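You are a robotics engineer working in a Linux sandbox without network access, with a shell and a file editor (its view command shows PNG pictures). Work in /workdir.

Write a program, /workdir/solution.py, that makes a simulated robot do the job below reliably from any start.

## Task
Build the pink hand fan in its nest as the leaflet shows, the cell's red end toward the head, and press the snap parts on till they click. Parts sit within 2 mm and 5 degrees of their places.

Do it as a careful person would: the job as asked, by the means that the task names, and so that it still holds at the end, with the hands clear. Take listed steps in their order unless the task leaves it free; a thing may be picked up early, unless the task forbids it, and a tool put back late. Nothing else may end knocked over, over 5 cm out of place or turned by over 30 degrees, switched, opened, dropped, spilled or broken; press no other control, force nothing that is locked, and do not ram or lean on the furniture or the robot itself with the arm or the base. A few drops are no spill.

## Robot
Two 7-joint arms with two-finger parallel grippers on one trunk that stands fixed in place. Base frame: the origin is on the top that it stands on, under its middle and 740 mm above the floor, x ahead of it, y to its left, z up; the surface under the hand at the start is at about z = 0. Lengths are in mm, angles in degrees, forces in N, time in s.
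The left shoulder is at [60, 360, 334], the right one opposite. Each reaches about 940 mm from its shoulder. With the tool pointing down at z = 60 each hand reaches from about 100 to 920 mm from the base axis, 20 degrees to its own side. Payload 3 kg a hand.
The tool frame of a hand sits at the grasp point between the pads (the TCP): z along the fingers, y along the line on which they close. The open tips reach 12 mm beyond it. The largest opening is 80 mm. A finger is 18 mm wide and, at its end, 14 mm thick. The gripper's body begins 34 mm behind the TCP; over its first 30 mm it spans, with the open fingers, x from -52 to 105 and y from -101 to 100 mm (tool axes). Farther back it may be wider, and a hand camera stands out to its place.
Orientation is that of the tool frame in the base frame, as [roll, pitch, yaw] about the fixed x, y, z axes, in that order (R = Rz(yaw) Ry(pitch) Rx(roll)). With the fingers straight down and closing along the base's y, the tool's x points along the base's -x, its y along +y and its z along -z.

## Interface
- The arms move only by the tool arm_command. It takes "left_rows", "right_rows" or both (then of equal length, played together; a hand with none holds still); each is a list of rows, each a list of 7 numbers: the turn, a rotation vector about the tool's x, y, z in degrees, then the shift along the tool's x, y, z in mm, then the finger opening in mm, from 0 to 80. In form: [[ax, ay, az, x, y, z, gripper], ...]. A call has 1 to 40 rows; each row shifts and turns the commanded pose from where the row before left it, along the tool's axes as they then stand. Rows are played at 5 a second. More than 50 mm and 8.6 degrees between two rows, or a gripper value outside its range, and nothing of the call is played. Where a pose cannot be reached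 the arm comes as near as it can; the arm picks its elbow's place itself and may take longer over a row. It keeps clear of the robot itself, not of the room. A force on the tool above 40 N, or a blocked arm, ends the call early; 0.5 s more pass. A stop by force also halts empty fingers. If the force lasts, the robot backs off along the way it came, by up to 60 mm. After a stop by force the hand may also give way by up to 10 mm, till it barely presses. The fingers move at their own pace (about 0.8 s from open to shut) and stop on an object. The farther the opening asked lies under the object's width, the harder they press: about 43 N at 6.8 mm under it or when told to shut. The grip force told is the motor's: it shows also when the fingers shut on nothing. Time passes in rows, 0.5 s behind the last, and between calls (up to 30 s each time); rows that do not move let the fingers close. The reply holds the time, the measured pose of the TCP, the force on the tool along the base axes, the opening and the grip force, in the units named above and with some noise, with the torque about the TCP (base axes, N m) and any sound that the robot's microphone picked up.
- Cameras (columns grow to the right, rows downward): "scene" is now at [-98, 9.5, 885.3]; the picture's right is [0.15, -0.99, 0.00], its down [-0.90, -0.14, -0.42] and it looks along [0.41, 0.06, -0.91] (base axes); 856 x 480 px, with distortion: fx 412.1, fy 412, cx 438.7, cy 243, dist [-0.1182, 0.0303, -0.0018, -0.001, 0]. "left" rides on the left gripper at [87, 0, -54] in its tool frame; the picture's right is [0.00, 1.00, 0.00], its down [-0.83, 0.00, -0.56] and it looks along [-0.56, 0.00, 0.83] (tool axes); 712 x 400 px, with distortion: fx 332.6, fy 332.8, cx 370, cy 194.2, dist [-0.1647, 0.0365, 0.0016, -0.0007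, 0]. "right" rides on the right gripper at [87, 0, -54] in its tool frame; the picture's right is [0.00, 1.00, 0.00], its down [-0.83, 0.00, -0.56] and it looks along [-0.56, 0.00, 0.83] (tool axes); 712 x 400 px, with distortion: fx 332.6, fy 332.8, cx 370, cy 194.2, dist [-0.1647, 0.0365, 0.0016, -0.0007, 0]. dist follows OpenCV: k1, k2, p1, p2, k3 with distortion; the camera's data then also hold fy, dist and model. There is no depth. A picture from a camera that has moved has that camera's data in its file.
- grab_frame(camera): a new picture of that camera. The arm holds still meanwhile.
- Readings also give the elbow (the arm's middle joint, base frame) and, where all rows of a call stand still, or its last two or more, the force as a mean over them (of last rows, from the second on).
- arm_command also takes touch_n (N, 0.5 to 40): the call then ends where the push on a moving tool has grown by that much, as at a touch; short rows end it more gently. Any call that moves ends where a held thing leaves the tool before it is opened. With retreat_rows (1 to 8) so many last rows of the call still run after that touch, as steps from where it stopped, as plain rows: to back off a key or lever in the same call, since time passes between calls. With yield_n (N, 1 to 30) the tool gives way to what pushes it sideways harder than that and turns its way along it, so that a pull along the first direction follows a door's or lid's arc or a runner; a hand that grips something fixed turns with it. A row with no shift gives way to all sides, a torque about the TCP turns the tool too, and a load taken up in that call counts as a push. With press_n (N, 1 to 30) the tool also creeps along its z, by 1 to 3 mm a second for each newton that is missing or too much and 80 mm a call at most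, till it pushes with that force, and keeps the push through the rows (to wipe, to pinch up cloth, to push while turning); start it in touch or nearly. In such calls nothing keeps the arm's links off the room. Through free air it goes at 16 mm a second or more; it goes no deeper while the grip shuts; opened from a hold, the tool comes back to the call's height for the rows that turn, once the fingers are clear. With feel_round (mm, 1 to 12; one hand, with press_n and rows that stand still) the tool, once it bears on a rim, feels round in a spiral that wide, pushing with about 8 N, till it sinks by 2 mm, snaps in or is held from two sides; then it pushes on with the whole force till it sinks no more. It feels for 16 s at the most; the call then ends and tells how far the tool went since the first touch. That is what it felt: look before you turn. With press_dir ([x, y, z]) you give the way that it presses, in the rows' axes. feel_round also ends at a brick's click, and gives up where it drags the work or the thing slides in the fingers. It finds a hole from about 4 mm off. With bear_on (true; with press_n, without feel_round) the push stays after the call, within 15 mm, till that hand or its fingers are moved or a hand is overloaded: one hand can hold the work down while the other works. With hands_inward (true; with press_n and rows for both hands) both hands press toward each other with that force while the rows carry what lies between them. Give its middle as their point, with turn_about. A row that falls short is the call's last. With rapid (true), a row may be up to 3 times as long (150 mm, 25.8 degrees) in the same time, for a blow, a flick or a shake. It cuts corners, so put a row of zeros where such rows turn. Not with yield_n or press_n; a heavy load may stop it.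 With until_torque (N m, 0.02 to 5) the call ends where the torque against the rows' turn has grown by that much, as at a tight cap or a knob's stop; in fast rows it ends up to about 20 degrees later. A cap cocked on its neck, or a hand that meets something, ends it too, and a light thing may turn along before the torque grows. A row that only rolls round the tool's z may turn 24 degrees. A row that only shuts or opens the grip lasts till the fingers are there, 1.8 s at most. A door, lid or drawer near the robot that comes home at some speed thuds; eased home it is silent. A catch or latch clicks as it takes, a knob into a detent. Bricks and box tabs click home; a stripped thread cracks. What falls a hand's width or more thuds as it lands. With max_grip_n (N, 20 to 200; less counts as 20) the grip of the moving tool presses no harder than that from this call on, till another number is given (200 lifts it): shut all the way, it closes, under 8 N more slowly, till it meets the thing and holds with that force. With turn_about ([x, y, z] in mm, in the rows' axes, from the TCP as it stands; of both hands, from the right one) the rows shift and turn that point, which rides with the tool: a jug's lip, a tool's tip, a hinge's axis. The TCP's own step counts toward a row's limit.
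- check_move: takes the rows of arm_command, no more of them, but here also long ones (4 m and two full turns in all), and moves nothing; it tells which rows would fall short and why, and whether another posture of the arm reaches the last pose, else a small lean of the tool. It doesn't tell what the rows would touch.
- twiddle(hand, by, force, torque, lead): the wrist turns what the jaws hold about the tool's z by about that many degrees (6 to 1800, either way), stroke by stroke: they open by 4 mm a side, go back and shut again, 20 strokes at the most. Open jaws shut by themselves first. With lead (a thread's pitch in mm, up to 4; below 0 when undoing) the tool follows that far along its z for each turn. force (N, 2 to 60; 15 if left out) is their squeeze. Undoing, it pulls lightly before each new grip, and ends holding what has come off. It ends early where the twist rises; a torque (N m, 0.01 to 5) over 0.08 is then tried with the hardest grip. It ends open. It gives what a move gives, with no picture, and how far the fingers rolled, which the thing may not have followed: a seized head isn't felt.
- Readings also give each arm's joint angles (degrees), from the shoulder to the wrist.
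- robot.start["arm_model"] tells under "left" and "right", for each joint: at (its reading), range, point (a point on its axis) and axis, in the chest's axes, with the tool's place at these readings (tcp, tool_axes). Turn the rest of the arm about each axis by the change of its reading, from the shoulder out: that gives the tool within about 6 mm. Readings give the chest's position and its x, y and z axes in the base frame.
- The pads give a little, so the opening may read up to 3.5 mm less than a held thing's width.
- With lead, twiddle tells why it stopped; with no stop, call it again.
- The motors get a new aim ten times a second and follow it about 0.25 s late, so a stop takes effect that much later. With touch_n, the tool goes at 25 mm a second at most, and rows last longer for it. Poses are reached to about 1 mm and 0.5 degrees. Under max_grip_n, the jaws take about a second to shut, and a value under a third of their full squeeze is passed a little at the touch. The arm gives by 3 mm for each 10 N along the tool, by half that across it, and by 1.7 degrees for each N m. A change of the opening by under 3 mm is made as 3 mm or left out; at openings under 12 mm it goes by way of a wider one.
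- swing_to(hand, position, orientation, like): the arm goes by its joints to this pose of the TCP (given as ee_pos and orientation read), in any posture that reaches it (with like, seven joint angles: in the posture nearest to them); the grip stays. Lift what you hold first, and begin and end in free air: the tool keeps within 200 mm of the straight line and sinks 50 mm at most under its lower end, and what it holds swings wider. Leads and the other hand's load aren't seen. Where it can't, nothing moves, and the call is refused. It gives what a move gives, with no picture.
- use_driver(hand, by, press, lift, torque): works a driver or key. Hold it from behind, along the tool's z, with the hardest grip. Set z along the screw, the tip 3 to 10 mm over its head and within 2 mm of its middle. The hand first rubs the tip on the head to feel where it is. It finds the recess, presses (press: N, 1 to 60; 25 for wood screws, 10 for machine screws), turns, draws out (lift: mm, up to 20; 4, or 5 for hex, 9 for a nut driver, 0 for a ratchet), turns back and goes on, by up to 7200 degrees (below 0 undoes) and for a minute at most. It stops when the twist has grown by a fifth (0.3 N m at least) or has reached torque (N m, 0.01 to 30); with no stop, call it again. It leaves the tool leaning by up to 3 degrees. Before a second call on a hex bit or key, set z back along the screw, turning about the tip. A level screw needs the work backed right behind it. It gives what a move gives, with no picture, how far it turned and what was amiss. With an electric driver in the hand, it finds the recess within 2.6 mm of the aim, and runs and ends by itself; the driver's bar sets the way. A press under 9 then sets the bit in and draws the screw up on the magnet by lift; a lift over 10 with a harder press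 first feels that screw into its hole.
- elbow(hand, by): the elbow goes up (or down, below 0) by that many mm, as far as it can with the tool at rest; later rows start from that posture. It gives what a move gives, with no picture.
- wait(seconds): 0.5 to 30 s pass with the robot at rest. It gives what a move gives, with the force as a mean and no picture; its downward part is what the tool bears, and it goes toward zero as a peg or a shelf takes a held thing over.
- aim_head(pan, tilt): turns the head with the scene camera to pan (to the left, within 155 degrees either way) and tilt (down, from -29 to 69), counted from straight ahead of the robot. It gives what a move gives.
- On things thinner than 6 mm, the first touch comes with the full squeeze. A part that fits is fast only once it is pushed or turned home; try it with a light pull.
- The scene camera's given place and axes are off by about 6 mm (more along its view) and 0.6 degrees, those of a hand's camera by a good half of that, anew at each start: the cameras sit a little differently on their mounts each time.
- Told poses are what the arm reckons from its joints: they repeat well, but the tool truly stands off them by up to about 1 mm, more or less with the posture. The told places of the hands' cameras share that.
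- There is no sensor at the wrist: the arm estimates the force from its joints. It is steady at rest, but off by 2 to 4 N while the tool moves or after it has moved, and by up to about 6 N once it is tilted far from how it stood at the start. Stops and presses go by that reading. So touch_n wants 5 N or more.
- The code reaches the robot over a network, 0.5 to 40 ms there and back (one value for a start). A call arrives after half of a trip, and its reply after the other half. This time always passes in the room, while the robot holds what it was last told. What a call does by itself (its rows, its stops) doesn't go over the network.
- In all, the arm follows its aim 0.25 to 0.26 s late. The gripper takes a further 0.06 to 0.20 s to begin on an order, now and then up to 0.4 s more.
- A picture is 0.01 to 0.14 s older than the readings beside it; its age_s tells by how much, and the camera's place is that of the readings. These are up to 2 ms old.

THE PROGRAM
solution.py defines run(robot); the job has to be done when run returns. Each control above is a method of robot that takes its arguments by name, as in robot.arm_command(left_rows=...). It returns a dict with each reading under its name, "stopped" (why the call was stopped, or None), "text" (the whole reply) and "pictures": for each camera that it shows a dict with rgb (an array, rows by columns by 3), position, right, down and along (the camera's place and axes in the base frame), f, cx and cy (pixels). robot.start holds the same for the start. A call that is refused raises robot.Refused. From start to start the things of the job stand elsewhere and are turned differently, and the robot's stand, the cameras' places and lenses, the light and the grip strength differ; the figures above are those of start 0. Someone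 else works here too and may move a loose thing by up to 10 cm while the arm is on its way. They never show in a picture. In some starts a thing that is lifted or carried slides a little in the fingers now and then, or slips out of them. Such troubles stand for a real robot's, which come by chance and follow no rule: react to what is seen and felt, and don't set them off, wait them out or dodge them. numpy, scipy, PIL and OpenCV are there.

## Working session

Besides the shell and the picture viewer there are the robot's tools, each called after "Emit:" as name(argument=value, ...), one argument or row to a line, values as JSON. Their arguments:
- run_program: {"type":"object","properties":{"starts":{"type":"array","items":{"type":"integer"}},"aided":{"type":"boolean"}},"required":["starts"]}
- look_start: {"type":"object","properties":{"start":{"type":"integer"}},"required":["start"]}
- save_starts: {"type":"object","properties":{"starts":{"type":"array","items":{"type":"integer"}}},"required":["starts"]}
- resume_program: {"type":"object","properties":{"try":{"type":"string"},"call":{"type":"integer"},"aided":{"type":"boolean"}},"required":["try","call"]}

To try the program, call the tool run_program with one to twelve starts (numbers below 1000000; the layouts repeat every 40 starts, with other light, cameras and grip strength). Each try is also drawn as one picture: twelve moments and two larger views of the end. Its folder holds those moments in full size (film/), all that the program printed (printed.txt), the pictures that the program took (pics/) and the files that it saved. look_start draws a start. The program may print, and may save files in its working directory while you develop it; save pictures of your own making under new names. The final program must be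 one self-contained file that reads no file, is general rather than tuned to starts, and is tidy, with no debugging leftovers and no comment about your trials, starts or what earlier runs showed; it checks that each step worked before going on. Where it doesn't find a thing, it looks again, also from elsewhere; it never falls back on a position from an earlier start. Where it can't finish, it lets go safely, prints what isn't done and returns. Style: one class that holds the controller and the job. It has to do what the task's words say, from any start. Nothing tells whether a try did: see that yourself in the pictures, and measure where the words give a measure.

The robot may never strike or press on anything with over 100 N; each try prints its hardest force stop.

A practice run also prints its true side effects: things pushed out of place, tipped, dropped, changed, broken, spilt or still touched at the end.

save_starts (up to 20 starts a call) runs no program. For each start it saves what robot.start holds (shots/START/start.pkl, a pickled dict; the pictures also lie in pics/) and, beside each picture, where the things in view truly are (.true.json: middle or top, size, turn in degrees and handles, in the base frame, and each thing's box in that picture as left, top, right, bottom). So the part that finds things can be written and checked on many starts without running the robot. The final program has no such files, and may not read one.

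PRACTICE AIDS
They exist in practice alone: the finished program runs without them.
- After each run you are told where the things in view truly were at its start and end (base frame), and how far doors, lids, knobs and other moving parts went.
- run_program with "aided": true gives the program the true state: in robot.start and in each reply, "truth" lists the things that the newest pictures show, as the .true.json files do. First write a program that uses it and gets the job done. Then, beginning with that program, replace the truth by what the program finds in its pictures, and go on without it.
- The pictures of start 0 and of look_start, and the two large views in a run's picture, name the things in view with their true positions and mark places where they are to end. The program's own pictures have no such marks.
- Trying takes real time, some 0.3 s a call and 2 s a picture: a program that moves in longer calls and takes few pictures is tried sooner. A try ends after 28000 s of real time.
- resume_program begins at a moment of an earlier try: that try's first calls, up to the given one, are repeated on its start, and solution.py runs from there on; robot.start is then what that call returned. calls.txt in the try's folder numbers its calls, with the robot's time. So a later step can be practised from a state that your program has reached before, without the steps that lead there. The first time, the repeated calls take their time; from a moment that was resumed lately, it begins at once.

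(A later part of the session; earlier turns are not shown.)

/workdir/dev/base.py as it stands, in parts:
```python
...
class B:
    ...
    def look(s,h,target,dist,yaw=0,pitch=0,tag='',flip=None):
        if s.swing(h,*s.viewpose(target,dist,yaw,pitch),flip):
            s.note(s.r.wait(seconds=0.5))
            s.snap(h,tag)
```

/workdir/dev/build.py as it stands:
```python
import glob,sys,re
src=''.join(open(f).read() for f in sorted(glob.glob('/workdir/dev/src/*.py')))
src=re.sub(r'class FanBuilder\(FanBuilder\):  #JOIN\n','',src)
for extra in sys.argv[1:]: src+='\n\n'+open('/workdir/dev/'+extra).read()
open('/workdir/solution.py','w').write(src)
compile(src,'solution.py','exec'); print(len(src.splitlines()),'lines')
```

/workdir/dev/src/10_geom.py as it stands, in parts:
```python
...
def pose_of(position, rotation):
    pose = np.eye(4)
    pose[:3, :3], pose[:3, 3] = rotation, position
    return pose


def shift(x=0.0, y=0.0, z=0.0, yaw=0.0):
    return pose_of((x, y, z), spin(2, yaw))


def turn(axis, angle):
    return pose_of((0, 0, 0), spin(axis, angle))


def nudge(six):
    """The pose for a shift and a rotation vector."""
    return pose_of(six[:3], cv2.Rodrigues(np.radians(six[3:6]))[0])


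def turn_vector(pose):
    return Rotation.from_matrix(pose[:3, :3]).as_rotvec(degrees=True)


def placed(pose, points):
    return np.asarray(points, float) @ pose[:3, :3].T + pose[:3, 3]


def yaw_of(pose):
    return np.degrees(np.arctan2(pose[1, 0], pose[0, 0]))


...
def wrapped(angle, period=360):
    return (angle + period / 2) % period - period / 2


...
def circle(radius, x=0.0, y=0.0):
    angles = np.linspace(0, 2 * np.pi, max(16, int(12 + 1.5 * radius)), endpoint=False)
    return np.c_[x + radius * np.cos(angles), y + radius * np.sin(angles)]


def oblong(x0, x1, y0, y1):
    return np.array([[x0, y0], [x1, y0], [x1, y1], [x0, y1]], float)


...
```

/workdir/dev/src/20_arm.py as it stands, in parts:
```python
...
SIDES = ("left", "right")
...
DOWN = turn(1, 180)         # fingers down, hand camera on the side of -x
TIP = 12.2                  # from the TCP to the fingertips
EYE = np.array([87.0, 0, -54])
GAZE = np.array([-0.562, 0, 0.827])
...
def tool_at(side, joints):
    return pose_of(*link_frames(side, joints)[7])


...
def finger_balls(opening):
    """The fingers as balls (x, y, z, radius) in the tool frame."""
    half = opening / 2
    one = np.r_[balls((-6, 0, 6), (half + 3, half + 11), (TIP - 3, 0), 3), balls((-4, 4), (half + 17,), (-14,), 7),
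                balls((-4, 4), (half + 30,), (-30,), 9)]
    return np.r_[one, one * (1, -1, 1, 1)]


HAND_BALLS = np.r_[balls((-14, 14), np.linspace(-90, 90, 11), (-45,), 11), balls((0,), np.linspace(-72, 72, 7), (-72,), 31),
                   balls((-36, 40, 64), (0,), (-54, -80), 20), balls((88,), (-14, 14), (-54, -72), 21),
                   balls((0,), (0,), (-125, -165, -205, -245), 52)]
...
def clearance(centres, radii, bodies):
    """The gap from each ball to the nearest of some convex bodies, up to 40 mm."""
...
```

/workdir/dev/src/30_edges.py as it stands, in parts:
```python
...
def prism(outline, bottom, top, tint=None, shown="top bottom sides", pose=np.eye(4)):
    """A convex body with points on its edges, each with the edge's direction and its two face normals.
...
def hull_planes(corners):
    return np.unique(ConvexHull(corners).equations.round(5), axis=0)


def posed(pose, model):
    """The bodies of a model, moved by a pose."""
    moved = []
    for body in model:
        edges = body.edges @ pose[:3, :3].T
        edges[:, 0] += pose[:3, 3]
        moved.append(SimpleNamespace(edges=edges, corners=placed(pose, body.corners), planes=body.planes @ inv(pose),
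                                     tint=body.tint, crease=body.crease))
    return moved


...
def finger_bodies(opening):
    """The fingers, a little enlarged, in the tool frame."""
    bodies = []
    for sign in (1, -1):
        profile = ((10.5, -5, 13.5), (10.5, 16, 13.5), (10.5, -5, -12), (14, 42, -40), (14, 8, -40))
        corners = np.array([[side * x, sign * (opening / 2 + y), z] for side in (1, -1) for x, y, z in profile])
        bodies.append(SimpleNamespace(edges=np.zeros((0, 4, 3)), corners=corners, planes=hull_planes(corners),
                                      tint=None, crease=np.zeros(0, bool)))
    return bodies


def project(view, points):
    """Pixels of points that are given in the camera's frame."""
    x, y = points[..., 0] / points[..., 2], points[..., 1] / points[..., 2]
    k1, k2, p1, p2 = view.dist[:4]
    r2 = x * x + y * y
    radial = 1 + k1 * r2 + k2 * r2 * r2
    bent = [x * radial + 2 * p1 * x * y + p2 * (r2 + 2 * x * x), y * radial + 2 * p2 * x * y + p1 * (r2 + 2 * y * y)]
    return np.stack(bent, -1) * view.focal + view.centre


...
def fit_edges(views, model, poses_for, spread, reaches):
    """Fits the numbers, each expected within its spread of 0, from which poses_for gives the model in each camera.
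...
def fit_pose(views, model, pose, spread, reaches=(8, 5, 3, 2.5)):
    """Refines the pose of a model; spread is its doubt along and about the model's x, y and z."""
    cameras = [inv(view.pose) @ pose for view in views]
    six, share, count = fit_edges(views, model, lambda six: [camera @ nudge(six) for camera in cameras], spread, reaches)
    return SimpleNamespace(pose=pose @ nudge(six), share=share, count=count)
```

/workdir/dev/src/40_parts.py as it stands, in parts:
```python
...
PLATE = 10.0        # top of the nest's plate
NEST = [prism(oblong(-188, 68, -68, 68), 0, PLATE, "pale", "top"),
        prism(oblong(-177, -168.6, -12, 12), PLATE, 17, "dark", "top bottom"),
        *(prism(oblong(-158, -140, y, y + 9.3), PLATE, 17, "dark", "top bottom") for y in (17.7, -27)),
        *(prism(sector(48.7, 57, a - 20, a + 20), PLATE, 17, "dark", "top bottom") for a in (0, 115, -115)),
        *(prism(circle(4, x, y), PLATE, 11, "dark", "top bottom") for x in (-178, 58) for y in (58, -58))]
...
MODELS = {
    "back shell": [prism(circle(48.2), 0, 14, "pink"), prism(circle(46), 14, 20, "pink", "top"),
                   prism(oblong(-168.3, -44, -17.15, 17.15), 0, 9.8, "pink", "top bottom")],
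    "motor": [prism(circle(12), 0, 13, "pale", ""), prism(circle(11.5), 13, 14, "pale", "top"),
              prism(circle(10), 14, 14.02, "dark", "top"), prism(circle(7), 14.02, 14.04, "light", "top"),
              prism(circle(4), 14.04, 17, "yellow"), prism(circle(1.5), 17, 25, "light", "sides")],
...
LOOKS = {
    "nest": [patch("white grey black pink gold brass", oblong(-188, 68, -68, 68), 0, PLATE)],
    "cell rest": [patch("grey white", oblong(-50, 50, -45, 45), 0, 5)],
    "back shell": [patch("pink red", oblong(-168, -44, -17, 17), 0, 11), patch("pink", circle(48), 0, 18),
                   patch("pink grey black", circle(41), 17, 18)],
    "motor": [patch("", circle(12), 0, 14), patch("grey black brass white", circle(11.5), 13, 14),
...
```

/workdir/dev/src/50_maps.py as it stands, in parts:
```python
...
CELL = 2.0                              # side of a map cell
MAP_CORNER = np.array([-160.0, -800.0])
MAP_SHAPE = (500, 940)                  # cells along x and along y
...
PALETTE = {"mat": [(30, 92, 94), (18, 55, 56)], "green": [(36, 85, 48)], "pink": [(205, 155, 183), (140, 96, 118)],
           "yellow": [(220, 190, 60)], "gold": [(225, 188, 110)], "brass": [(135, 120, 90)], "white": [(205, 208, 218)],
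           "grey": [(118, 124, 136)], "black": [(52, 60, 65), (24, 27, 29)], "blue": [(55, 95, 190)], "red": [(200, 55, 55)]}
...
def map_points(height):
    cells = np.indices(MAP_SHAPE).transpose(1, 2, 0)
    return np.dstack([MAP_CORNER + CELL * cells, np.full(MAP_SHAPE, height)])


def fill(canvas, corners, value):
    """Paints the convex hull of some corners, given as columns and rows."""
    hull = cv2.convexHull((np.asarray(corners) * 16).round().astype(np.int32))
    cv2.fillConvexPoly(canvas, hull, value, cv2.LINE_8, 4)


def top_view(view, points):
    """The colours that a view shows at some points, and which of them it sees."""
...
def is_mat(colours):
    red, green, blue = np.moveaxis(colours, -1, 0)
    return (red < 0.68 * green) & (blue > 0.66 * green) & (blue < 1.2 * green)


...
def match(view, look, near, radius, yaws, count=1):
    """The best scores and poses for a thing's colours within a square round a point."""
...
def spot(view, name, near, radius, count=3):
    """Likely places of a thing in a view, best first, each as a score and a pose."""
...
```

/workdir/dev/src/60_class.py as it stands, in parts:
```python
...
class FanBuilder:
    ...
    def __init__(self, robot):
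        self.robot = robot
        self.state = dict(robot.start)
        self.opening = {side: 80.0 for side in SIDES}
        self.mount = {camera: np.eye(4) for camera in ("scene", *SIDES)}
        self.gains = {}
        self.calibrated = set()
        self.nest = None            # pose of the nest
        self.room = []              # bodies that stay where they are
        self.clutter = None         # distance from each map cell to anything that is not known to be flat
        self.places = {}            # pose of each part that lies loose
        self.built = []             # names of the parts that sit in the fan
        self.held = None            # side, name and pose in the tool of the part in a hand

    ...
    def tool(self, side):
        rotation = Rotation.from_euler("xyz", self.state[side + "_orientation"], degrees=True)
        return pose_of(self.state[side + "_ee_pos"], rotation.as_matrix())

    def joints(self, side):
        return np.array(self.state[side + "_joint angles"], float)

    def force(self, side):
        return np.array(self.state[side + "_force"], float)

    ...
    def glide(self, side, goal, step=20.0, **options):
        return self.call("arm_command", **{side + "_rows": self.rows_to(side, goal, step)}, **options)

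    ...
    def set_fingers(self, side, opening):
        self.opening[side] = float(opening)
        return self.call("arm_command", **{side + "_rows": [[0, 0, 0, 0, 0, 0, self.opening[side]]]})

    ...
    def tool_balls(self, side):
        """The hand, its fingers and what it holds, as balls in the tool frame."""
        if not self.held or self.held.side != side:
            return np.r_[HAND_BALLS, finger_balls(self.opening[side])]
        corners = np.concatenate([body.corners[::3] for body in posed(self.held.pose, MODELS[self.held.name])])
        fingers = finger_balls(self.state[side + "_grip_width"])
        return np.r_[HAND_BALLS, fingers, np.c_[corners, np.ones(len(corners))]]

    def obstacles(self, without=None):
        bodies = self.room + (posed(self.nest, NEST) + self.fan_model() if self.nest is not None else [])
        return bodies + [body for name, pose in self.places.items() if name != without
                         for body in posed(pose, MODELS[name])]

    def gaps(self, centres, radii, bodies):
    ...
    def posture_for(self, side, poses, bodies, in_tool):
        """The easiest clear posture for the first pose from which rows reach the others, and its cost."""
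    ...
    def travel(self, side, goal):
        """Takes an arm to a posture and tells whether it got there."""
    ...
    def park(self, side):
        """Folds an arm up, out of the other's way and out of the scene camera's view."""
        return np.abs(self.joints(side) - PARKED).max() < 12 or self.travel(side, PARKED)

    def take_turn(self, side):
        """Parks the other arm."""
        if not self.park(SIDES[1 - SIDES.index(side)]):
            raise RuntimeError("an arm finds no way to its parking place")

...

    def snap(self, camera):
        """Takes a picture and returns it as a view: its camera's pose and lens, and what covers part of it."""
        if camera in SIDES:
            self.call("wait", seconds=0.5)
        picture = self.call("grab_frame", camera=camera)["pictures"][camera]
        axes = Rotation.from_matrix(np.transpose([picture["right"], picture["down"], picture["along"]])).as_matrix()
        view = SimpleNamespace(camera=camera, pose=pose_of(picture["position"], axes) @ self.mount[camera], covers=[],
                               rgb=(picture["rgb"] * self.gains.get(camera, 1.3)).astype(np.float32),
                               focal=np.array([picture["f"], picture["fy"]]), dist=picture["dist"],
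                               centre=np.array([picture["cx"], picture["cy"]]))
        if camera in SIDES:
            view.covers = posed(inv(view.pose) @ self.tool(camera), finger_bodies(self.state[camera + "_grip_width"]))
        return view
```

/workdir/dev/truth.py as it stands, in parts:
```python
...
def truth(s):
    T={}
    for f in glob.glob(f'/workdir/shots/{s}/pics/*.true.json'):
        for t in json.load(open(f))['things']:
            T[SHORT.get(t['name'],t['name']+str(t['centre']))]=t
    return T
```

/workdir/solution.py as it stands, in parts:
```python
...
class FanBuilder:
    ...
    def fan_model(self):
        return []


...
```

```bash
cd /workdir; cat >> dev/src/40_parts.py <<'E'


def tent(margin):
    """The leaflet, with its origin under the middle of its lower edge."""
    return np.array([[x, y, z] for y in (-210 - margin, 210 + margin)
                     for x, z in ((-margin, 0), (193, 0), (92 - margin, 266 + margin), (104, 266 + margin))], float)


LOOKS["leaflet"] = [("", tent(0)), (" ".join(("white", "grey", "black", "pink", "gold", "brass", "yellow")),
                                    np.array([[x, y, z] for y in (-210, 210) for x, z in ((0, 0), (14, 40))], float))]
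CELL_REST = [prism(oblong(-50, 50, -45, 45), 0, 5, "pale", "top"), prism(oblong(-45, 45, -30, 30), 5, 18)]
ROBOT_BODY = [prism(circle(54), 0, 47), prism(oblong(-30, 68, -29, 29), 47, 93),
              prism(circle(21), 0, 860, pose=shift(z=60) @ turn(1, -6.5)),
              *(body for y in (360, -360) for body in (prism(circle(80, 58, y), 0, 410),
                                                       prism(oblong(-100, 100, y - 92, y + 92), 0, 30),
                                                       prism(oblong(-100, 60, y - 70, y + 70), 0, 140)))]


def part(seat_x, seat_z, width, tips, least, grips=(0,), round_=False, snaps=False):
    """seat: its place in the back shell. width: between the pads. tips: height of the fingertips on it.

    grips: where along its x it may be held. least: the lowest colour score worth a closer look.
    """
    return SimpleNamespace(seat=shift(seat_x, 0, seat_z), width=width, tips=tips, least=least, grips=grips,
                           round=round_, snaps=snaps)


# In the order of the leaflet.
PARTS = {
    "back shell": part(0, 0, 34.3, 1.5, 0.4, grips=(-66, -90, -115)),
    "motor": part(0, 2.5, 24, 7, 0.5, round_=True),
    "clamp ring": part(0, 8, 34, 2, 0.52, round_=True, snaps=True),
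    "rotor": part(0, 18, 25, 8.3, 0.55, round_=True, snaps=True),
    "front guard": part(0, 14, 28, 24.8, 0.53, round_=True, snaps=True),
    "badge": part(0, 38, 36, 2, 0.68, round_=True, snaps=True),
    "cell": part(-125.5, 4, 18, 6.5, 0.42, grips=(0, 14, -14)),
    "switch board": part(-68, 14, 12, 3, 0.3),
    "handle shell": part(-108.5, 10, 34, 4, 0.55, grips=(0, 25, -25), snaps=True),
    "push button": part(-68, 27, 15, 2, 0.5, round_=True, snaps=True),
}
MODELS["cell rest"] = CELL_REST
E
cat >> dev/src/50_maps.py <<'E'

def silhouette(view, bodies, margin):
    """The map cells that some bodies hide from a view, with a margin round them."""
    hidden, camera = np.zeros(MAP_SHAPE, np.uint8), view.pose[:3, 3]
    for body in bodies:
        shadow = camera + (body.corners - camera) * (camera[2] / np.maximum(camera[2] - body.corners[:, 2:], 20))
        fill(hidden, (np.r_[shadow, body.corners][:, :2] - MAP_CORNER)[:, ::-1] / CELL, 1)
    return cv2.dilate(hidden, cv2.getStructuringElement(cv2.MORPH_ELLIPSE, (2 * int(margin / CELL) + 1,) * 2)) > 0


def solid(corners):
    return SimpleNamespace(edges=np.zeros((0, 4, 3)), corners=corners, planes=hull_planes(corners), tint=None,
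                           crease=np.zeros(0, bool))

E
python - <<'E'
f='/workdir/dev/src/50_maps.py'; s=open(f).read()
a=s.index('def solid('); fn=s[a:]; open(f,'w').write(s[:a])
f='/workdir/dev/src/30_edges.py'; s=open(f).read()
s=s.replace('def posed(',fn.replace('def solid(corners):\n','def solid(corners):\n    """A convex body without edges to look for."""\n')+'\ndef posed(',1)
a=s.index('    bodies = []\n    for sign in (1, -1):'); b=s.index('def project(')
s=s[:a]+'''    profile = ((10.5, -5, 13.5), (10.5, 16, 13.5), (10.5, -5, -12), (14, 42, -40), (14, 8, -40))
    return [solid(np.array([[side * x, sign * (opening / 2 + y), z] for side in (1, -1) for x, y, z in profile]))
            for sign in (1, -1)]


'''+s[b:]
open(f,'w').write(s)
f='/workdir/dev/src/60_class.py'; s=open(f).read()
a=s.index('    def snap(')
s=s[:a]+'''    def snap(self, camera):
        """Takes a picture and returns it as a view."""
        if camera in SIDES:
            self.call("wait", seconds=0.5)
        return self.view_of(camera, self.call("grab_frame", camera=camera)["pictures"][camera])

    def view_of(self, camera, picture):
        """A picture in even colours, with its camera's pose and lens and with the bodies that cover part of it."""
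        axes = Rotation.from_matrix(np.transpose([picture["right"], picture["down"], picture["along"]])).as_matrix()
        rgb = (picture["rgb"] * self.gains[camera]).astype(np.float32)
        mat = rgb[::4, ::4][is_mat(rgb[::4, ::4])]
        if len(mat) > 500:
            rgb *= np.float32(PALETTE["mat"][0][1] / np.median(mat[:, 1]))
        view = SimpleNamespace(camera=camera, pose=pose_of(picture["position"], axes) @ self.mount[camera], rgb=rgb,
                               focal=np.array([picture["f"], picture["fy"]]), dist=picture["dist"],
                               centre=np.array([picture["cx"], picture["cy"]]), covers=[])
        if camera in SIDES:
            view.covers = posed(inv(view.pose) @ self.tool(camera), finger_bodies(self.state[camera + "_grip_width"]))
        return view

'''
s=s.replace('self.gains = {}','self.gains = {camera: np.ones(3) for camera in self.mount}')
s=s.replace('''        self.room = []              # bodies that stay where they are
''','''        self.fan = shift(z=PLATE)   # pose of the back shell in the nest
        self.room = ROBOT_BODY      # bodies that stay where they are
        self.leaflet = None
        self.flat = np.zeros(MAP_SHAPE, bool)
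''').replace('''        self.built = [] ''','''        self.misled = []            # names and places that did not stand a closer look
        self.built = [] ''')
s=s.replace('''        bodies = self.room + (posed(self.nest, NEST) + self.fan_model() if self.nest is not None else [])
        return bodies + [body for name, pose in self.places.items() if name != without
                         for body in posed(pose, MODELS[name])]
''','''        return self.room + self.known_bodies(without)

    def known_bodies(self, without=None):
        """The nest, the fan as far as it is built, and the loose things."""
        bodies = posed(self.nest, self.station()) if self.nest is not None else []
        return bodies + [body for name, pose in self.places.items() if name != without
                         for body in posed(pose, MODELS[name])]

    def station(self):
        """The nest and what is built in it, in the nest's frame."""
        return NEST + [body for name in self.built for body in posed(self.fan @ PARTS[name].seat, MODELS[name])]
''')
open(f,'w').write(s)
E
cat > dev/src/70_calib.py <<'E'
class FanBuilder(FanBuilder):  #JOIN
    def view_from(self, side, point, distance, yaws, pitches=(0,)):
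        """Aims a hand's camera at a point from the easiest of some directions and returns its view, or None."""
        bodies, in_tool, options = self.obstacles(), self.tool_balls(side), []
        for yaw in yaws:
            for pitch in pitches:
                pose = shift(*point, yaw) @ DOWN @ turn(1, pitch) @ shift(*-(EYE + distance * GAZE))
                options.append(self.posture_for(side, [pose], bodies, in_tool))
        for posture, _ in sorted(options, key=lambda option: option[1])[:3]:
            if posture is not None and self.take_turn(side) and self.travel(side, posture):
                return self.snap(side)
        return None

    def find_nest(self, view, near, radius):
        """The pose of the nest in a view, or None. Its plate sets the camera's white balance."""
        fits = [fit_pose([view], self.station(), pose @ flip, [5, 5, 5, 0.1, 0.1, 3], (8, 5, 3, 2.5))
                for _, pose in spot(view, "nest", near, radius, 2)
                for flip in (np.eye(4), shift(-120, yaw=180))]
        fit = max(fits, key=lambda fit: fit.count)
        if fit.share < 0.4 or fit.count < 100:
            return None
        spots = np.array([[(x, y, PLATE) for x in range(-170, 50, 6) for y in (-60, -52, -44, -36, 36, 60)]])
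        colours, seen = top_view(view, placed(fit.pose, spots))
        plate = np.median(colours[seen], 0)
        self.gains[view.camera] = self.gains[view.camera] * plate[1] / plate
        return fit.pose

    def find_room(self, view):
        """Places the leaflet, and a wall at the mat's far edge and at its left one."""
        yaws = yaw_of(self.nest) + np.arange(-9, 10, 3)
        self.leaflet = match(view, LOOKS["leaflet"], placed(self.nest, (140, 0, 0)), 100, yaws)[0][1]
        colours, seen = top_view(view, map_points(0))
        mat = cv2.erode((is_mat(colours) & seen).astype(np.uint8), np.ones((9, 9))) > 0
        far, left = placed(inv(self.nest), map_points(0)[mat]).max(0)[:2]
        walls = [prism(oblong(far, 2000, -2000, 2000), 0, 1500), prism(oblong(-2000, 2000, left, 2000), 0, 1500)]
        self.room = ROBOT_BODY + posed(self.nest, walls) + posed(self.leaflet, [solid(tent(5))])

    def get_bearings(self):
        """Finds the nest and the room with the scene camera, which looks round if it must."""
        view, (pan, tilt) = self.view_of("scene", self.robot.start["pictures"]["scene"]), (0, 60)
        for aside in (0, 25, -25, 50, -50, None):
            pose = self.find_nest(view, (380, 150, 0), 420)
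            if pose is not None:
                self.nest = shift(*pose[:2, 3], 0, yaw_of(pose))
                return self.find_room(view)
            if aside is not None:
                for side in SIDES:
                    self.glide(side, shift(-30, 0, 50) @ self.tool(side))
                self.call("aim_head", pan=pan + aside, tilt=tilt)
                view = self.snap("scene")
        raise RuntimeError("the nest was not found")

    def calibrate(self, side):
        """Finds how a hand's camera sits on its mount from views of the nest from several sides."""
        middle, views = placed(self.nest, (-55, 0, PLATE)), []
        for yaws, distance in (((0, 30, -30), 250), ((-90, -60), 170), ((0, 20, -20), 160), ((90, 60), 170),
                               ((180, 150, -150, 130, -130), 180)):
            views.append(self.view_from(side, middle, distance, yaws[:1]) or self.view_from(side, middle, distance, yaws))
            if views[-1] is None:
                views.pop()
            elif len(views) == 1:
                pose = self.find_nest(views[0], self.nest[:3, 3], 50)
                middle = middle if pose is None else placed(pose, (-55, 0, PLATE))
        if len(views) < 3:
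            return False
        nest = self.nest @ shift(*placed(inv(self.nest), middle)[:2] + (55, 0))
        cameras = [inv(view.pose) @ nest for view in views]

        def poses_for(numbers):
            return [inv(nudge(numbers[:6])) @ camera @ nudge(numbers[6:12]) @ shift(*offset)
                    for camera, offset in zip(cameras, numbers[12:].reshape(-1, 3))]

        spread = np.r_[5, 5, 5, 0.5, 0.5, 0.5, 8, 8, 0.02, 0.01, 0.01, 2, np.full(3 * len(views), 0.06)]
        numbers, share, _ = fit_edges(views, self.station(), poses_for, spread, (24, 16, 10, 6, 4, 3, 2.5, 2.5))
        if share < 0.5:
            return False
        self.mount[side] = self.mount[side] @ nudge(numbers[:6])
        self.nest = nest @ nudge(numbers[6:12])
        self.calibrated.add(side)
        return True

    # ------------------------------------------------------------ finding the parts

    def carve(self, view):
        """Adds what a view shows of bare mat and known things to the map of where nothing unknown stands."""
        points = map_points(0)
        colours, seen = top_view(view, points)
        if view.camera in SIDES:
            seen &= norm(points - view.pose[:3, 3], axis=-1) < 3 * view.pose[2, 3]
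        self.flat |= seen & (is_mat(colours) | silhouette(view, self.known_bodies(), 12))
        unknown = cv2.morphologyEx((~self.flat).astype(np.uint8), cv2.MORPH_OPEN, np.ones((5, 5)))
        self.clutter = CELL * cv2.distanceTransform(1 - unknown, cv2.DIST_L2, 5)

    def note_parts(self, view, names, near, radius):
        """Enters the things that a view shows by their colours."""
        view = SimpleNamespace(**vars(view))
        leaflet = posed(inv(view.pose) @ self.leaflet, [solid(tent(8))])
        view.covers = view.covers + leaflet * bool((leaflet[0].corners[:, 2] > 0.5 * norm(leaflet[0].corners, axis=1)).all())
        for name in names:
            taken = self.known_bodies() if name not in ("cell", "switch board") else []
            for score, pose in spot(view, name, near, radius):
                if score < (PARTS[name].least if name in PARTS else 0.6):
                    break
                middle = placed(pose, np.concatenate([body.corners for body in MODELS[name]]).mean(0) * (1, 1, 0))
                wrong = any(other == name and norm(place - pose[:3, 3]) < 25 for other, place in self.misled)
                inside = clearance(middle[None] + (0, 0, 2), 0.0, taken + self.room)[0] < 0
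                if not wrong and not inside:
                    self.places[name] = pose
                    break

    def survey(self):
        """Looks over the table with both arms parked, and starts a new list and map of what lies on it."""
        for side in SIDES:
            self.park(side)
        view = self.snap("scene")
        seen = self.find_nest(view, self.nest[:3, 3], 50)
        if seen is not None and self.calibrated:
            self.mount["scene"] = self.mount["scene"] @ inv(view.pose) @ self.nest @ inv(seen) @ view.pose
        view = self.view_of("scene", self.state["pictures"]["scene"])
        self.find_room(view)
        self.places, self.flat = {}, np.zeros(MAP_SHAPE, bool)
        wanted = ["back shell", "front guard", "rotor", "badge", "handle shell", "cell rest", "clamp ring", "motor",
                  "push button", "cell", "switch board"]
        self.note_parts(view, [name for name in wanted if name not in self.built], placed(self.nest, (-110, 0, 0)), 520)
        self.carve(view)

E
sed -i 's/            raise RuntimeError("an arm finds no way to its parking place")/&\n        return True/' dev/src/60_class.py
cat > dev/hooks.py <<'E'
import pickle,time,traceback
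np.set_printoptions(suppress=True,linewidth=200,precision=2)
def six(T): return np.r_[T[:3,3],turn_vector(T)]
TN={'fan back shell':'back shell','small fan motor':'motor','motor clamp ring':'clamp ring','six-bladed rotor':'rotor','front guard':'front guard','guard badge':'badge','rechargeable cell':'cell','switch board':'switch board','handle shell':'handle shell','push button':'push button','hand fan leaflet':'leaflet','cell rest':'cell rest'}
class Dev(FanBuilder):
    def __init__(s,robot):
        super().__init__(robot); s.shots=[]; s.truth={}; s.note(robot.start); s.tag=''; s.n=0
    def note(s,r):
        for t in r.get('truth') or []: s.truth[TN.get(t['name'],t['name'])]=t
    def call(s,c,**a):
        try: r=super().call(c,**a)
        except s.robot.Refused as e:
            print('  REFUSED',c,a.get('hand'),np.round(a.get('position',0)),np.round(a.get('like',0)),str(e)[:60]); raise
        s.note(r); s.n+=1
        if c=='swing_to' and (r['stopped'] or np.abs(s.joints(a['hand'])-a['like']).max()>8): print('  swing',a['hand'],np.round(a['position']),np.round(a['like']),np.round(s.joints(a['hand'])-a['like']),r['stopped'])
        extra={k:v for k,v in r.items() if k not in s.robot.start and k not in('stopped','text','truth','pictures')}
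        if extra and c!='wait' and 'mean' not in str(extra): print('  EXTRA',extra)
        return r
    def snap(s,cam):
        v=super().snap(cam); d=dict(vars(v)); d['rgb']=np.clip(v.rgb,0,255).astype('u1'); d['tag']=s.tag; d['mount']=s.mount[cam]
        if cam in SIDES: d['tool']=s.tool(cam); d['w']=s.state[cam+'_grip_width']
        d.update(truth=dict(s.truth),nest=s.nest,fan=s.fan,built=list(s.built),places=dict(s.places),held=s.held and dict(vars(s.held)),time=s.state['time']); s.shots.append(d); return v
    def route(s,side,goal,refused):
        t=time.process_time(); p=super().route(side,goal,refused); t=time.process_time()-t
        if p is None or len(p)>2 or t>1: print('  route',side,np.round(tool_at(side,goal)[:3,3]),None if p is None else len(p),len(refused),round(t,1))
        return p
E
cat > dev/x1.py <<'E'
class X(Dev):
    def job(s):
        s.get_bearings(); print('nest',six(s.nest),'leaflet',six(s.leaflet)); s.tag='scene'; s.survey()
        for side in SIDES:
            s.tag='nest'; print(s.calibrate(side),'calib',side,six(s.mount[side]),six(s.nest),s.gains[side],s.state['time'])
        s.tag='scene'; s.survey()
        for n,p in s.places.items(): print(n,six(p)[[0,1,5]],s.truth[n]['centre'][:2] if n in s.truth else None)
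        for n,P in PARTS.items():
            gx,tz,w,rnd=P.grips[0],P.tips,P.width,P.round
            print('=====',n,s.n); part=s.places[n]; seat=s.nest@s.fan@P.seat; opts=[]
            if not rnd and abs(wrapped(s.truth[n]['yaw']+90-yaw_of(part)))>10: part=shift(*part[:3,3],s.truth[n]['yaw']+90)
            for side in SIDES:
                for yaw in (range(0,360,30) if rnd else (0,180)):
                    g=shift(gx,0,tz+TIP,yaw)@DOWN; tb=np.r_[HAND_BALLS,finger_balls(w+16)]
                    q,c=s.posture_for(side,[shift(z=50)@part@g,part@g],s.obstacles(),tb)
                    gap=clearance(placed(part@g,tb[:,:3]),tb[:,3],s.obstacles(n)).min()
                    gp=shift(gx,0,tz+TIP,0 if rnd else yaw)@DOWN
                    q2,c2=s.posture_for(side,[shift(z=50)@seat@gp,seat@gp],s.obstacles(),tb)
                    if gap>2 and c+c2<1e9: opts.append((c+c2-3*min(gap,10),side,g,gp,q,q2,yaw))
            c,side,g,gp,q,q2,yaw=min(opts,key=lambda o:o[0]); print(side,yaw,round(c),np.round(q),np.round(q2))
            s.take_turn(side); s.set_fingers(side,w+16); s.travel(side,q); s.tag='hover '+n; v=s.snap(side)
            sc,p0=spot(v,n,part[:3,3],60,1)[0]
            if n=='handle shell' and abs(wrapped(yaw_of(p0)-yaw_of(part)))>90: p0=p0@shift(yaw=180)
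            f=fit_pose([v],MODELS[n],p0,[5,5,.02,.01,.01,.01 if rnd and n!='rotor' else 5],(8,5,3,2.5)); print('spot',sc,six(inv(part)@p0),'fit',six(inv(part)@f.pose),round(f.share,2),f.count)
            part=shift(*f.pose[:2,3],0,yaw_of(part if rnd else f.pose))
            for dz in (12,3,0): s.glide(side,shift(z=dz)@part@g)
            print('at',six(inv(part@g)@s.tool(side)))
            s.set_fingers(side,0); print('grip',s.state[side+'_grip_width'],s.state[side+'_finger_force'],s.force(side))
            s.held=SimpleNamespace(side=side,name=n,pose=inv(s.tool(side))@f.pose); del s.places[n]; s.tag='gripped '+n; s.snap(side)
            s.glide(side,shift(z=50)@s.tool(side)); s.tag='held '+n; v=s.snap(side)
            f=fit_pose([v],MODELS[n],s.tool(side)@s.held.pose,[2,2,.3,1,1,.01 if rnd and n!='rotor' else 2]); print('held',six(inv(s.tool(side)@s.held.pose)@f.pose),round(f.share,2),f.count)
            s.travel(side,q2); s.tag='over '+n; v=s.snap(side); v.covers+=posed(inv(v.pose)@s.tool(side)@s.held.pose,MODELS[n])
            f=fit_pose([v],NEST+[SimpleNamespace(**{**vars(b),'tint':None}) for b in s.station()[len(NEST):]],s.nest,[2,2,.5,.02,.02,1]); print('nestfit',six(inv(s.nest)@f.pose),round(f.share,2),f.count)
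            seat=f.pose@s.fan@P.seat; goal=seat@gp
            def st(t): print('  ',t,'d',six(inv(goal@DOWN)@s.tool(side)@DOWN)[[0,1,5]],'z',round(s.tool(side)[2,3]-tz-TIP-PLATE-f.pose[2,3],1),'F',s.force(side),'w',s.state[side+'_grip_width'],(s.state['stopped'] or '')[:20])
            for dz in (30,22,17): s.glide(side,shift(z=dz)@goal)
            st('pre'); f0=s.force(side)[2]
            s.glide(side,shift(z=-8)@goal,1.5,touch_n=6); st('touch')
            for k in range(24):
                s.call('arm_command',**{side+'_rows':[[0,0,0,0,0,1.5,0]]}); st('push')
                if s.force(side)[2]-f0>(28 if P.snaps else 12): break
            s.call('arm_command',**{side+'_rows':[[0,0,0,0,0,-max(0,s.force(side)[2]-f0)/3.6,0]]}); st('ease')
            s.set_fingers(side,w+8); s.glide(side,shift(z=50)@goal); s.held=None; s.built.append(n); s.tag='placed '+n; s.snap(side); print('truth',s.truth[n]['centre'],s.truth[n]['foot_top_z'],s.truth[n]['tilt'],s.truth[n]['yaw'],'seat',seat[:3,3])
            if n in('cell',):
                s.set_fingers(side,0); s.glide(side,shift(z=8)@goal,1.5,touch_n=6); st('tip touch')
                for k in range(14):
                    s.call('arm_command',**{side+'_rows':[[0,0,0,0,0,1.5,0]]}); st('push')
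                    if s.force(side)[2]-f0>25: break
                s.glide(side,shift(z=56)@goal); s.tag='pressed '+n; s.snap(side)
        s.park(side)
def run(robot):
    x=X(robot)
    try: x.job()
    finally: pickle.dump(x.shots,open('shots.pkl','wb'))
E
python dev/build.py hooks.py x1.py
```

```text
1004 lines
```

Emit:
run_program(
  starts=[38],
  aided=true,
)

```text
start 38: the program crashed; ended at 348 s after 289 calls; force stops 0; side effects: none; picture: runs/009_start38/film.png
truly, at the start (base frame, mm): fan back shell middle [355.0, 163.0, 10.0], turned 103.0 degrees; small fan motor middle [203.0, -200.0, 13.0], turned 156.0 degrees; switch board middle [264.0, -143.0, 10.0], turned -100.0 degrees; motor clamp ring middle [260.0, -328.0, 5.0], turned -120.0 degrees; six-bladed rotor middle [368.0, -355.0, 7.0], turned 131.0 degrees; front guard middle [486.0, 397.0, 16.0], turned 175.0 degrees; guard badge middle [177.0, 103.0, 5.0], turned -90.0 degrees; rechargeable cell middle [411.0, -108.0, 9.0], turned 64.0 degrees; handle shell middle [281.0, 334.0, 9.0], turned 7.0 degrees; push button middle [476.0, -184.0, 5.0], turned 92.0 degrees; hand fan leaflet middle [620.0, 22.0, 133.0], turned -90.0 degrees; cell rest middle [339.0, -146.0, 9.0], turned -74.0 degrees; unfinished fan middle [381.0, -463.0, 34.0], turned -93.0 degrees
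truly, at the end (base frame, mm): fan back shell middle [353.0, 30.0, 20.0], turned -90.0 degrees; switch board middle [264.0, -143.0, 10.0], turned -100.0 degrees; motor clamp ring middle [413.0, 29.0, 24.0], turned -90.0 degrees; six-bladed rotor middle [413.0, 29.0, 37.0], turned 141.0 degrees; front guard middle [413.0, 29.0, 40.0], turned 114.0 degrees; guard badge middle [413.0, 29.0, 53.0], turned -151.0 degrees; rechargeable cell middle [411.0, -108.0, 9.0], turned 64.0 degrees; handle shell middle [281.0, 334.0, 9.0], turned 7.0 degrees; push button middle [476.0, -184.0, 5.0], turned 92.0 degrees; cell rest middle [339.0, -146.0, 9.0], turned -74.0 degrees; hand fan leaflet middle [620.0, 22.0, 133.0], turned -90.0 degrees
.6 2.9] w 0.0 
  EXTRA {"right joints allow a turn about the tool's z of": [100.0, -320.0]}
   push d [-0.14  0.03 -0.26] z 7.5 F [2.1 1.2 2.8] w 0.0 
  EXTRA {"right joints allow a turn about the tool's z of": [100.0, -320.0]}
   push d [-0.35  0.32 -0.26] z 6.6 F [1.9 1.4 2.2] w 0.0 
  EXTRA {"right joints allow a turn about the tool's z of": [100.0, -320.0]}
   push d [-0.34  0.32 -0.26] z 4.3 F [1.4 0.2 0.7] w 0.0 
  EXTRA {"right joints allow a turn about the tool's z of": [100.0, -320.0]}
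   push d [-0.25  0.43 -0.26] z 3.5 F [ 2.1 -0.1  1.2] w 0.0 
  EXTRA {"right joints allow a turn about the tool's z of": [100.0, -320.0]}
   push d [-0.15  0.73 -0.26] z 2.3 F [1.6 0.4 3.3] w 0.0 
  EXTRA {"right joints allow a turn about the tool's z of": [100.0, -320.0]}
   push d [-0.15  0.73 -0.26] z 2.1 F [ 1.  -0.7  6.2] w 0.0 
  EXTRA {"right joints allow a turn about the tool's z of": [100.0, -320.0]}
   push d [-0.54  0.42 -0.26] z -1.6 F [ 1.6 -0.2  1. ] w 0.0 
  EXTRA {"right joints allow a turn about the tool's z of": [100.0, -320.0]}
   push d [-0.54  0.22 -0.26] z -3.1 F [1.2 0.5 0.8] w 0.0 
  EXTRA {"right joints allow a turn about the tool's z of": [100.0, -320.0]}
   push d [-0.54  0.32 -0.26] z -4.1 F [1.  0.6 1. ] w 0.0 
  EXTRA {"right joints allow a turn about the tool's z of": [100.0, -320.0]}
   push d [-0.44  0.32 -0.26] z -4.8 F [ 1.  -0.3  3.8] w 0.0 
  EXTRA {"right joints allow a turn about the tool's z of": [100.0, -320.0]}
   push d [-0.44  0.32 -0.26] z -4.9 F [ 0.4 -1.3  6.9] w 0.0 
  EXTRA {"right joints allow a turn about the tool's z of": [100.0, -320.0]}
   push d [-0.44  0.32 -0.26] z -5.0 F [-0.7 -2.9 12. ] w 0.0 
  EXTRA {"right joints allow a turn about the tool's z of": [100.0, -320.0]}
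   push d [-0.34  0.33 -0.26] z -5.0 F [-1.1 -4.  15.1] w 0.0 
  EXTRA {"right joints allow a turn about the tool's z of": [100.0, -310.0]}
  EXTRA {'taken': ''}
===== switch board 289
Traceback (most recent call last):
  File "solution.py", line 1003, in run
    try: x.job()
         ~~~~~^^
  File "solution.py", line 970, in job
    c,side,g,gp,q,q2,yaw=min(opts,key=lambda o:o[0]); print(side,yaw,round(c),np.round(q),np.round(q2))
                         ~~~^^^^^^^^^^^^^^^^^^^^^^^^
ValueError: min() iterable argument is empty
```

```bash
cd /workdir; grep -v "joints allow a turn\|'taken'" runs/009_start38/printed.txt | cut -c1-170 | awk '!/push/ || $0 ~ /F \[.* [0-9][0-9]\.|F \[.* [5-9]\.[0-9 ]*\]/' | head -150; grep -o "'sound[^}]*" runs/009_start38/printed.txt | sort | uniq -c
```

```text
nest [415.89  26.92   0.     0.     0.     0.13] leaflet [535.89  19.24   0.     0.     0.     0.13]
True calib left [ 0.16  2.   -5.43  0.05  0.55  0.11] [414.39  30.15  -0.     0.     0.02   0.08] [1.07 1.   1.01] 37.9
True calib right [ 0.03 -0.24 -9.56  0.02 -0.28  0.54] [413.43  28.96   0.    -0.01   0.06  -0.94] [1.03 1.   1.04] 69.9
back shell [ 297.44  148.77 -168.  ] [355.0, 163.0]
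front guard [493.44 392.77   0.  ] [486.0, 397.0]
rotor [ 363.44 -353.23   16.67] [368.0, -355.0]
badge [177.44 104.77   0.  ] [177.0, 103.0]
handle shell [287.44 334.77  96.67] [281.0, 334.0]
cell rest [ 337.44 -145.23   13.33] [339.0, -146.0]
clamp ring [ 255.44 -325.23    0.  ] [260.0, -328.0]
motor [ 199.44 -195.23    0.  ] [203.0, -200.0]
cell [ 413.44 -111.23  -25.  ] [411.0, -108.0]
switch board [ 265.44 -141.23  -13.33] [264.0, -143.0]
===== back shell 36
right 180 70 [ 61.  33.  -1. 115.   1.  32.  47.] [  53.   19.    1.  140.   -1.   22. -125.]
spot 0.57947284 [ 1.54 -2.37  0.    0.    0.    0.  ] fit [ 2.49 -2.03 -0.01  0.    0.   -0.17] 0.66 93
at [ 0.08 -0.46 -0.3  -0.2  -0.1   0.43]
grip 33.3 34.4 [ 1.4 -0.2  0.9]
held [ 0.96  2.94 -1.37 -4.76  0.55  1.37] 0.59 58
nestfit [ 0.   -0.25  0.38 -0.    0.    0.15] 1.0 5
   pre d [0.07 0.22 0.09] z 16.6 F [ 2.2 -1.2  0.6] w 33.3 
   touch d [-1.25  0.4   0.09] z 2.3 F [4.1 0.1 2.4] w 33.1 stopped in row 14 (r
   push d [-1.25  0.4   0.09] z 2.3 F [7.9 1.2 1.7] w 33.1 
   push d [-1.25  0.3   0.09] z 2.2 F [ 5.6 -1.3  8.1] w 33.1 
   push d [-1.54  0.09  0.09] z 1.9 F [ 5.3 -2.  10.8] w 33.1 
   push d [-1.64 -0.21  0.09] z -0.4 F [4.9 0.4 8.2] w 33.1 
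   push d [-1.64 -0.21  0.09] z -0.5 F [ 3.9 -1.9 15.2] w 33.1 
   ease d [-1.65 -0.01 -0.01] z -0.5 F [6.  1.1 4.4] w 33.1 
truth [352.0, 30.0, 20.0] [10.0, 30.0] 0 -90.0 seat [413.43  28.71  10.38]
===== motor 67
left 270 55 [ 74.  29.   2. 122.  -2.  29. -13.] [ 41.  17.   2. 140.  -1.  23.  43.]
spot 0.7842608 [ 4. -4.  0.  0.  0.  0.] fit [ 4.88 -4.21 -0.   -0.   -0.   -0.  ] 0.73 66
at [ 0.14  0.58 -0.2  -0.3   0.   -0.3 ]
grip 22.6 34.8 [1.7 0.2 2.7]
held [ 1.95 -0.38 -0.07  0.48  0.11  0.  ] 0.75 18
nestfit [ 1.07  0.96  0.09 -0.    0.01  1.02] 0.93 134
   pre d [ 0.23 -0.71 -0.08] z 20.0 F [0.8 0.2 1.6] w 22.6 
   touch d [-0.05 -0.81 -0.08] z 2.7 F [0.6 0.  2.4] w 22.6 stopped in row 15 (l
   push d [-0.05 -0.81 -0.08] z 2.7 F [-0.5  0.4  5.2] w 22.6 
   push d [-0.15 -0.81 -0.08] z 2.7 F [-1.8  1.7 10.2] w 22.6 
   push d [-0.15 -0.81 -0.08] z 2.6 F [-2.8  2.8 12.8] w 22.6 
   push d [-0.15 -0.91 -0.08] z 2.6 F [-4.3  3.6 18. ] w 22.6 
   ease d [-0.15 -0.81 -0.08] z 2.6 F [-0.2  0.9  5.3] w 22.6 
truth [414.0, 29.0, 25.0] [13.0, 38.0] 0 -114.0 seat [414.53  29.9   12.59]
===== clamp ring 99
left 330 -2 [73. 49.  2. 86. -2. 46. 45.] [ 41.  17.   2. 140.  -1.  23.  43.]
spot 0.8871619 [ 6. -2.  0.  0.  0.  0.] fit [ 5.73 -2.49 -0.    0.    0.   -0.  ] 0.55 44
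at [ 0.36  0.28 -0.3   0.   -0.1  -0.  ]
grip 33.1 34.7 [ 1.  -0.1  3.8]
held [ 1.    0.07 -0.41  0.94  1.83 -0.  ] 1.0 37
nestfit [ 1.42  1.18  0.11  0.   -0.    1.02] 0.96 114
   pre d [-0.01 -0.02  0.12] z 25.7 F [-0.1 -1.   2.5] w 33.0 
   touch d [-0.8  -0.22  0.12] z 10.5 F [-1.1 -0.3  1.7] w 33.0 stopped in row 14 (l
   push d [-0.6  -0.22  0.12] z 10.4 F [-3.5  0.   5.2] w 33.0 
   push d [-0.7  -0.32  0.12] z 10.3 F [-2.9  1.1  9.8] w 33.0 
   push d [-0.7  -0.32  0.12] z 10.2 F [-3.2 -0.1 11.9] w 33.0 
   push d [-0.6  -0.52  0.12] z 10.1 F [-5.5  3.1 17.6] w 33.0 
   push d [-0.6  -0.52  0.12] z 10.1 F [-5.6  1.8 19.4] w 33.0 
   push d [-1.1  -0.02  0.02] z 8.7 F [-8.3  4.2 24. ] w 33.1 
   push d [-1.1  -0.02  0.02] z 8.7 F [-9.5  5.1 26.1] w 33.1 
   push d [-1.   -0.02  0.12] z 8.7 F [-10.8   6.9  32. ] w 33.1 
   ease d [-1.   -0.02  0.02] z 8.7 F [-4.6  1.  10.5] w 33.1 
truth [414.0, 30.0, 24.0] [19.0, 29.0] 0 -90.0 seat [414.88  30.12  18.11]
===== rotor 132
left 330 8 [68. 62. -1. 60.  2. 58. 53.] [ 41.  15.   2. 140.  -1.  25.  43.]
spot 0.96447027 [ 5.17 -3.64  0.    0.    0.   -0.  ] fit [ 5.37 -3.56  0.    0.   -0.    0.83] 0.58 116
at [-0.33 -0.12 -0.3   0.2  -0.4  -0.03]
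grip 24.3 34.7 [ 0.  -1.1  1.4]
held [-0.55 -0.18  0.18  0.05  0.31 -0.2 ] 0.35 38
nestfit [ 1.19  1.09 -0.02 -0.    0.    1.05] 0.92 125
   pre d [-0.91  0.66 -0.01] z 35.5 F [ 0.3 -0.3  2.4] w 24.3 
   touch d [ 1.    0.36 -0.01] z 21.2 F [-0.3 -0.1  3.6] w 24.3 stopped in row 12 (l
   push d [ 0.8   0.06 -0.01] z 21.1 F [0.8 0.2 6.8] w 24.3 
   push d [ 1.   -0.04 -0.01] z 20.9 F [-1.6  1.2  9.1] w 24.3 
   push d [ 1.   -0.14 -0.01] z 20.9 F [-2.9  2.1 12.2] w 24.3 
   push d [ 1.1  -0.14 -0.01] z 20.8 F [-4.3  3.6 17. ] w 24.3 
   push d [ 1.   -0.14 -0.01] z 20.8 F [-2.8  4.7 19.1] w 24.3 
   push d [ 1.   -0.14 -0.01] z 20.7 F [-4.3  5.8 24.2] w 24.3 
   push d [ 0.8  -0.34 -0.01] z 19.8 F [-5.5  6.3 25.8] w 24.3 
   push d [ 0.8  -0.34 -0.01] z 19.8 F [-7.6  6.6 27.4] w 24.3 
   push d [ 0.8  -0.34 -0.11] z 19.8 F [-9.   8.2 32.3] w 24.3 
   ease d [ 0.8  -0.24 -0.11] z 19.8 F [-2.4  0.3 11.4] w 24.3 
truth [414.0, 30.0, 37.0] [30.0, 44.0] 0 145.0 seat [414.67  30.03  27.98]
===== front guard 166
left 60 -13 [ -2.  11.  -2. 150.   1.  19.  55.] [ 40.  13.   3. 141.  -1.  27.  43.]
spot 0.77574897 [-6.  4.  0.  0.  0.  0.] fit [-5.95  3.98 -0.02  0.   -0.   -0.  ] 0.91 272
at [ 0.33 -0.31  0.2   0.1   0.    0.2 ]
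grip 28.5 34.4 [ 0.4 -0.4  2. ]
held [ 1.36 -0.74 -0.3   0.18  0.08  0.  ] 0.81 166
nestfit [ 1.21  1.04  0.27 -0.    0.    1.  ] 0.98 95
   pre d [-0.34  0.51  0.04] z 30.8 F [ 1.  -0.4  2.1] w 28.3 
   touch d [-0.22 -0.19  0.04] z 15.0 F [-1.2 -1.1  2.5] w 28.3 stopped in row 14 (l
   push d [-0.22 -0.19  0.04] z 14.8 F [-1.6 -1.1  4.8] w 28.3 
   push d [-0.12 -0.29 -0.06] z 14.8 F [-3.2  0.5 10. ] w 28.3 
   push d [-0.12 -0.39 -0.06] z 14.7 F [-4.1  1.4 13.1] w 28.3 
   push d [-0.12 -0.39 -0.06] z 14.6 F [-5.7  2.7 17.6] w 28.3 
   push d [-0.02 -0.29 -0.06] z 14.5 F [-6.   1.1 19.9] w 28.3 
   push d [-0.52 -0.39 -0.06] z 13.4 F [-7.7  4.4 22.8] w 28.3 
   push d [-0.52 -0.49 -0.06] z 13.4 F [-7.9  5.1 25.9] w 28.3 
   push d [-0.52 -0.49 -0.06] z 13.4 F [-9.4  6.6 31.2] w 28.3 
   ease d [-0.62 -0.49 -0.06] z 13.4 F [-3.2  0.9 10.4] w 28.3 
truth [414.0, 30.0, 40.0] [24.0, 56.0] 0 115.0 seat [414.68  29.98  24.26]
===== badge 201
right 60 56 [ 77.  19.  -1. 141.   1.  20.  15.] [ 47.  18.   1. 132.  -0.  30.  49.]
spot 0.9779731 [ 0. -2.  0.  0.  0.  0.] fit [-0.35 -0.45 -0.01 -0.    0.    0.  ] 0.54 41
at [ 0.17  0.47  0.1  -0.3   0.3   0.  ]
grip 34.2 34.7 [1.6 0.1 0. ]
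held [-1.22 -1.15 -0.07  0.8   1.02 -0.  ] 0.74 31
nestfit [ 0.21  0.98  0.16 -0.    0.01 -0.01] 0.94 145
   pre d [-0.24 -0.45 -0.05] z 54.9 F [ 1.3 -0.4  0.3] w 34.2 
   touch d [ 0.57  0.06 -0.05] z 39.3 F [1.8 0.3 0.9] w 34.2 stopped in row 13 (r
   push d [ 0.67  0.17 -0.05] z 39.2 F [1.8 0.3 2.5] w 34.2 
   push d [ 0.76  0.27 -0.05] z 39.0 F [ 0.5 -1.4  7.4] w 34.2 
   push d [ 0.76  0.27 -0.15] z 39.0 F [ 1.8 -1.8  9.4] w 34.2 
   push d [ 0.76  0.37 -0.15] z 38.9 F [ 0.5 -3.5 14.3] w 34.1 
   push d [ 0.86  0.47 -0.15] z 38.9 F [-0.1 -4.2 16.6] w 34.1 
   push d [ 1.06  0.47 -0.15] z 37.6 F [-1.7 -5.8 20. ] w 34.1 
   push d [ 1.26  0.58 -0.15] z 37.5 F [-2.5 -5.8 22.2] w 33.9 
   push d [ 1.56  0.68 -0.35] z 37.0 F [-2.8 -6.2 23.7] w 33.9 
   push d [ 1.56  0.68 -0.35] z 36.9 F [-2.  -4.5 25.8] w 33.9 
   push d [ 1.56  0.78 -0.45] z 36.9 F [-3.5 -8.6 31.4] w 33.9 
   ease d [ 1.56  0.68 -0.35] z 36.9 F [ 1.8 -0.1 11.8] w 33.9 
truth [413.0, 31.0, 53.0] [48.0, 58.0] 0 -150.0 seat [413.71  29.94  48.16]
===== cell 238
right 0 24 [  35.   14.   -0.  150.    0.   16. -119.] [ 59.  14.   1. 146.  -0.  20.  61.]
spot 0.68622357 [   4.47   -0.04    0.     -0.     -0.   -179.  ] fit [  4.02  -1.28  -0.     0.    -0.   179.39] 0.51 56
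at [ -1.7   -0.47 -19.1   -0.13   0.07  35.59]
grip 0.0 27.5 [2.3 0.2 0. ]
held [ 2.96  4.4  -0.25 -0.13 -0.95  0.39] 0.33 20
  route right [288.  31.  83.] 3 0 0.4
nestfit [ 0.28 -0.75  0.07 -0.01 -0.01  0.  ] 0.97 144
   pre d [-0.06  0.63 -0.16] z 21.4 F [ 2.5 -0.5  2.1] w 0.0 
   touch d [-0.24  0.53 -0.16] z -4.4 F [ 2.1 -0.6  0.9] w 0.0 
   push d [-0.24  0.43 -0.26] z -5.2 F [ 0.8 -1.7  6.1] w 0.0 
   push d [-0.14  0.53 -0.26] z -5.2 F [ 0.2 -2.5  9.1] w 0.0 
   push d [-0.14  0.53 -0.26] z -5.3 F [-0.7 -1.7 13.4] w 0.0 
   push d [-0.04  0.53 -0.26] z -5.4 F [-1.3 -2.8 16.3] w 0.0 
   ease d [-0.04  0.53 -0.26] z -5.2 F [ 0.  -0.3  8.7] w 0.0 
truth [411.0, -108.0, 9.0] [0.0, 18.0] 93 64.0 seat [288.22  30.27  14.17]
   tip touch d [-0.05  0.63 -0.26] z 10.5 F [2.3 1.1 2.7] w 0.0 
   push d [-0.15  0.73 -0.26] z 2.1 F [ 1.  -0.7  6.2] w 0.0 
   push d [-0.44  0.32 -0.26] z -4.9 F [ 0.4 -1.3  6.9] w 0.0 
   push d [-0.44  0.32 -0.26] z -5.0 F [-0.7 -2.9 12. ] w 0.0 
   push d [-0.34  0.33 -0.26] z -5.0 F [-1.1 -4.  15.1] w 0.0 
===== switch board 289
Traceback (most recent call last):
```

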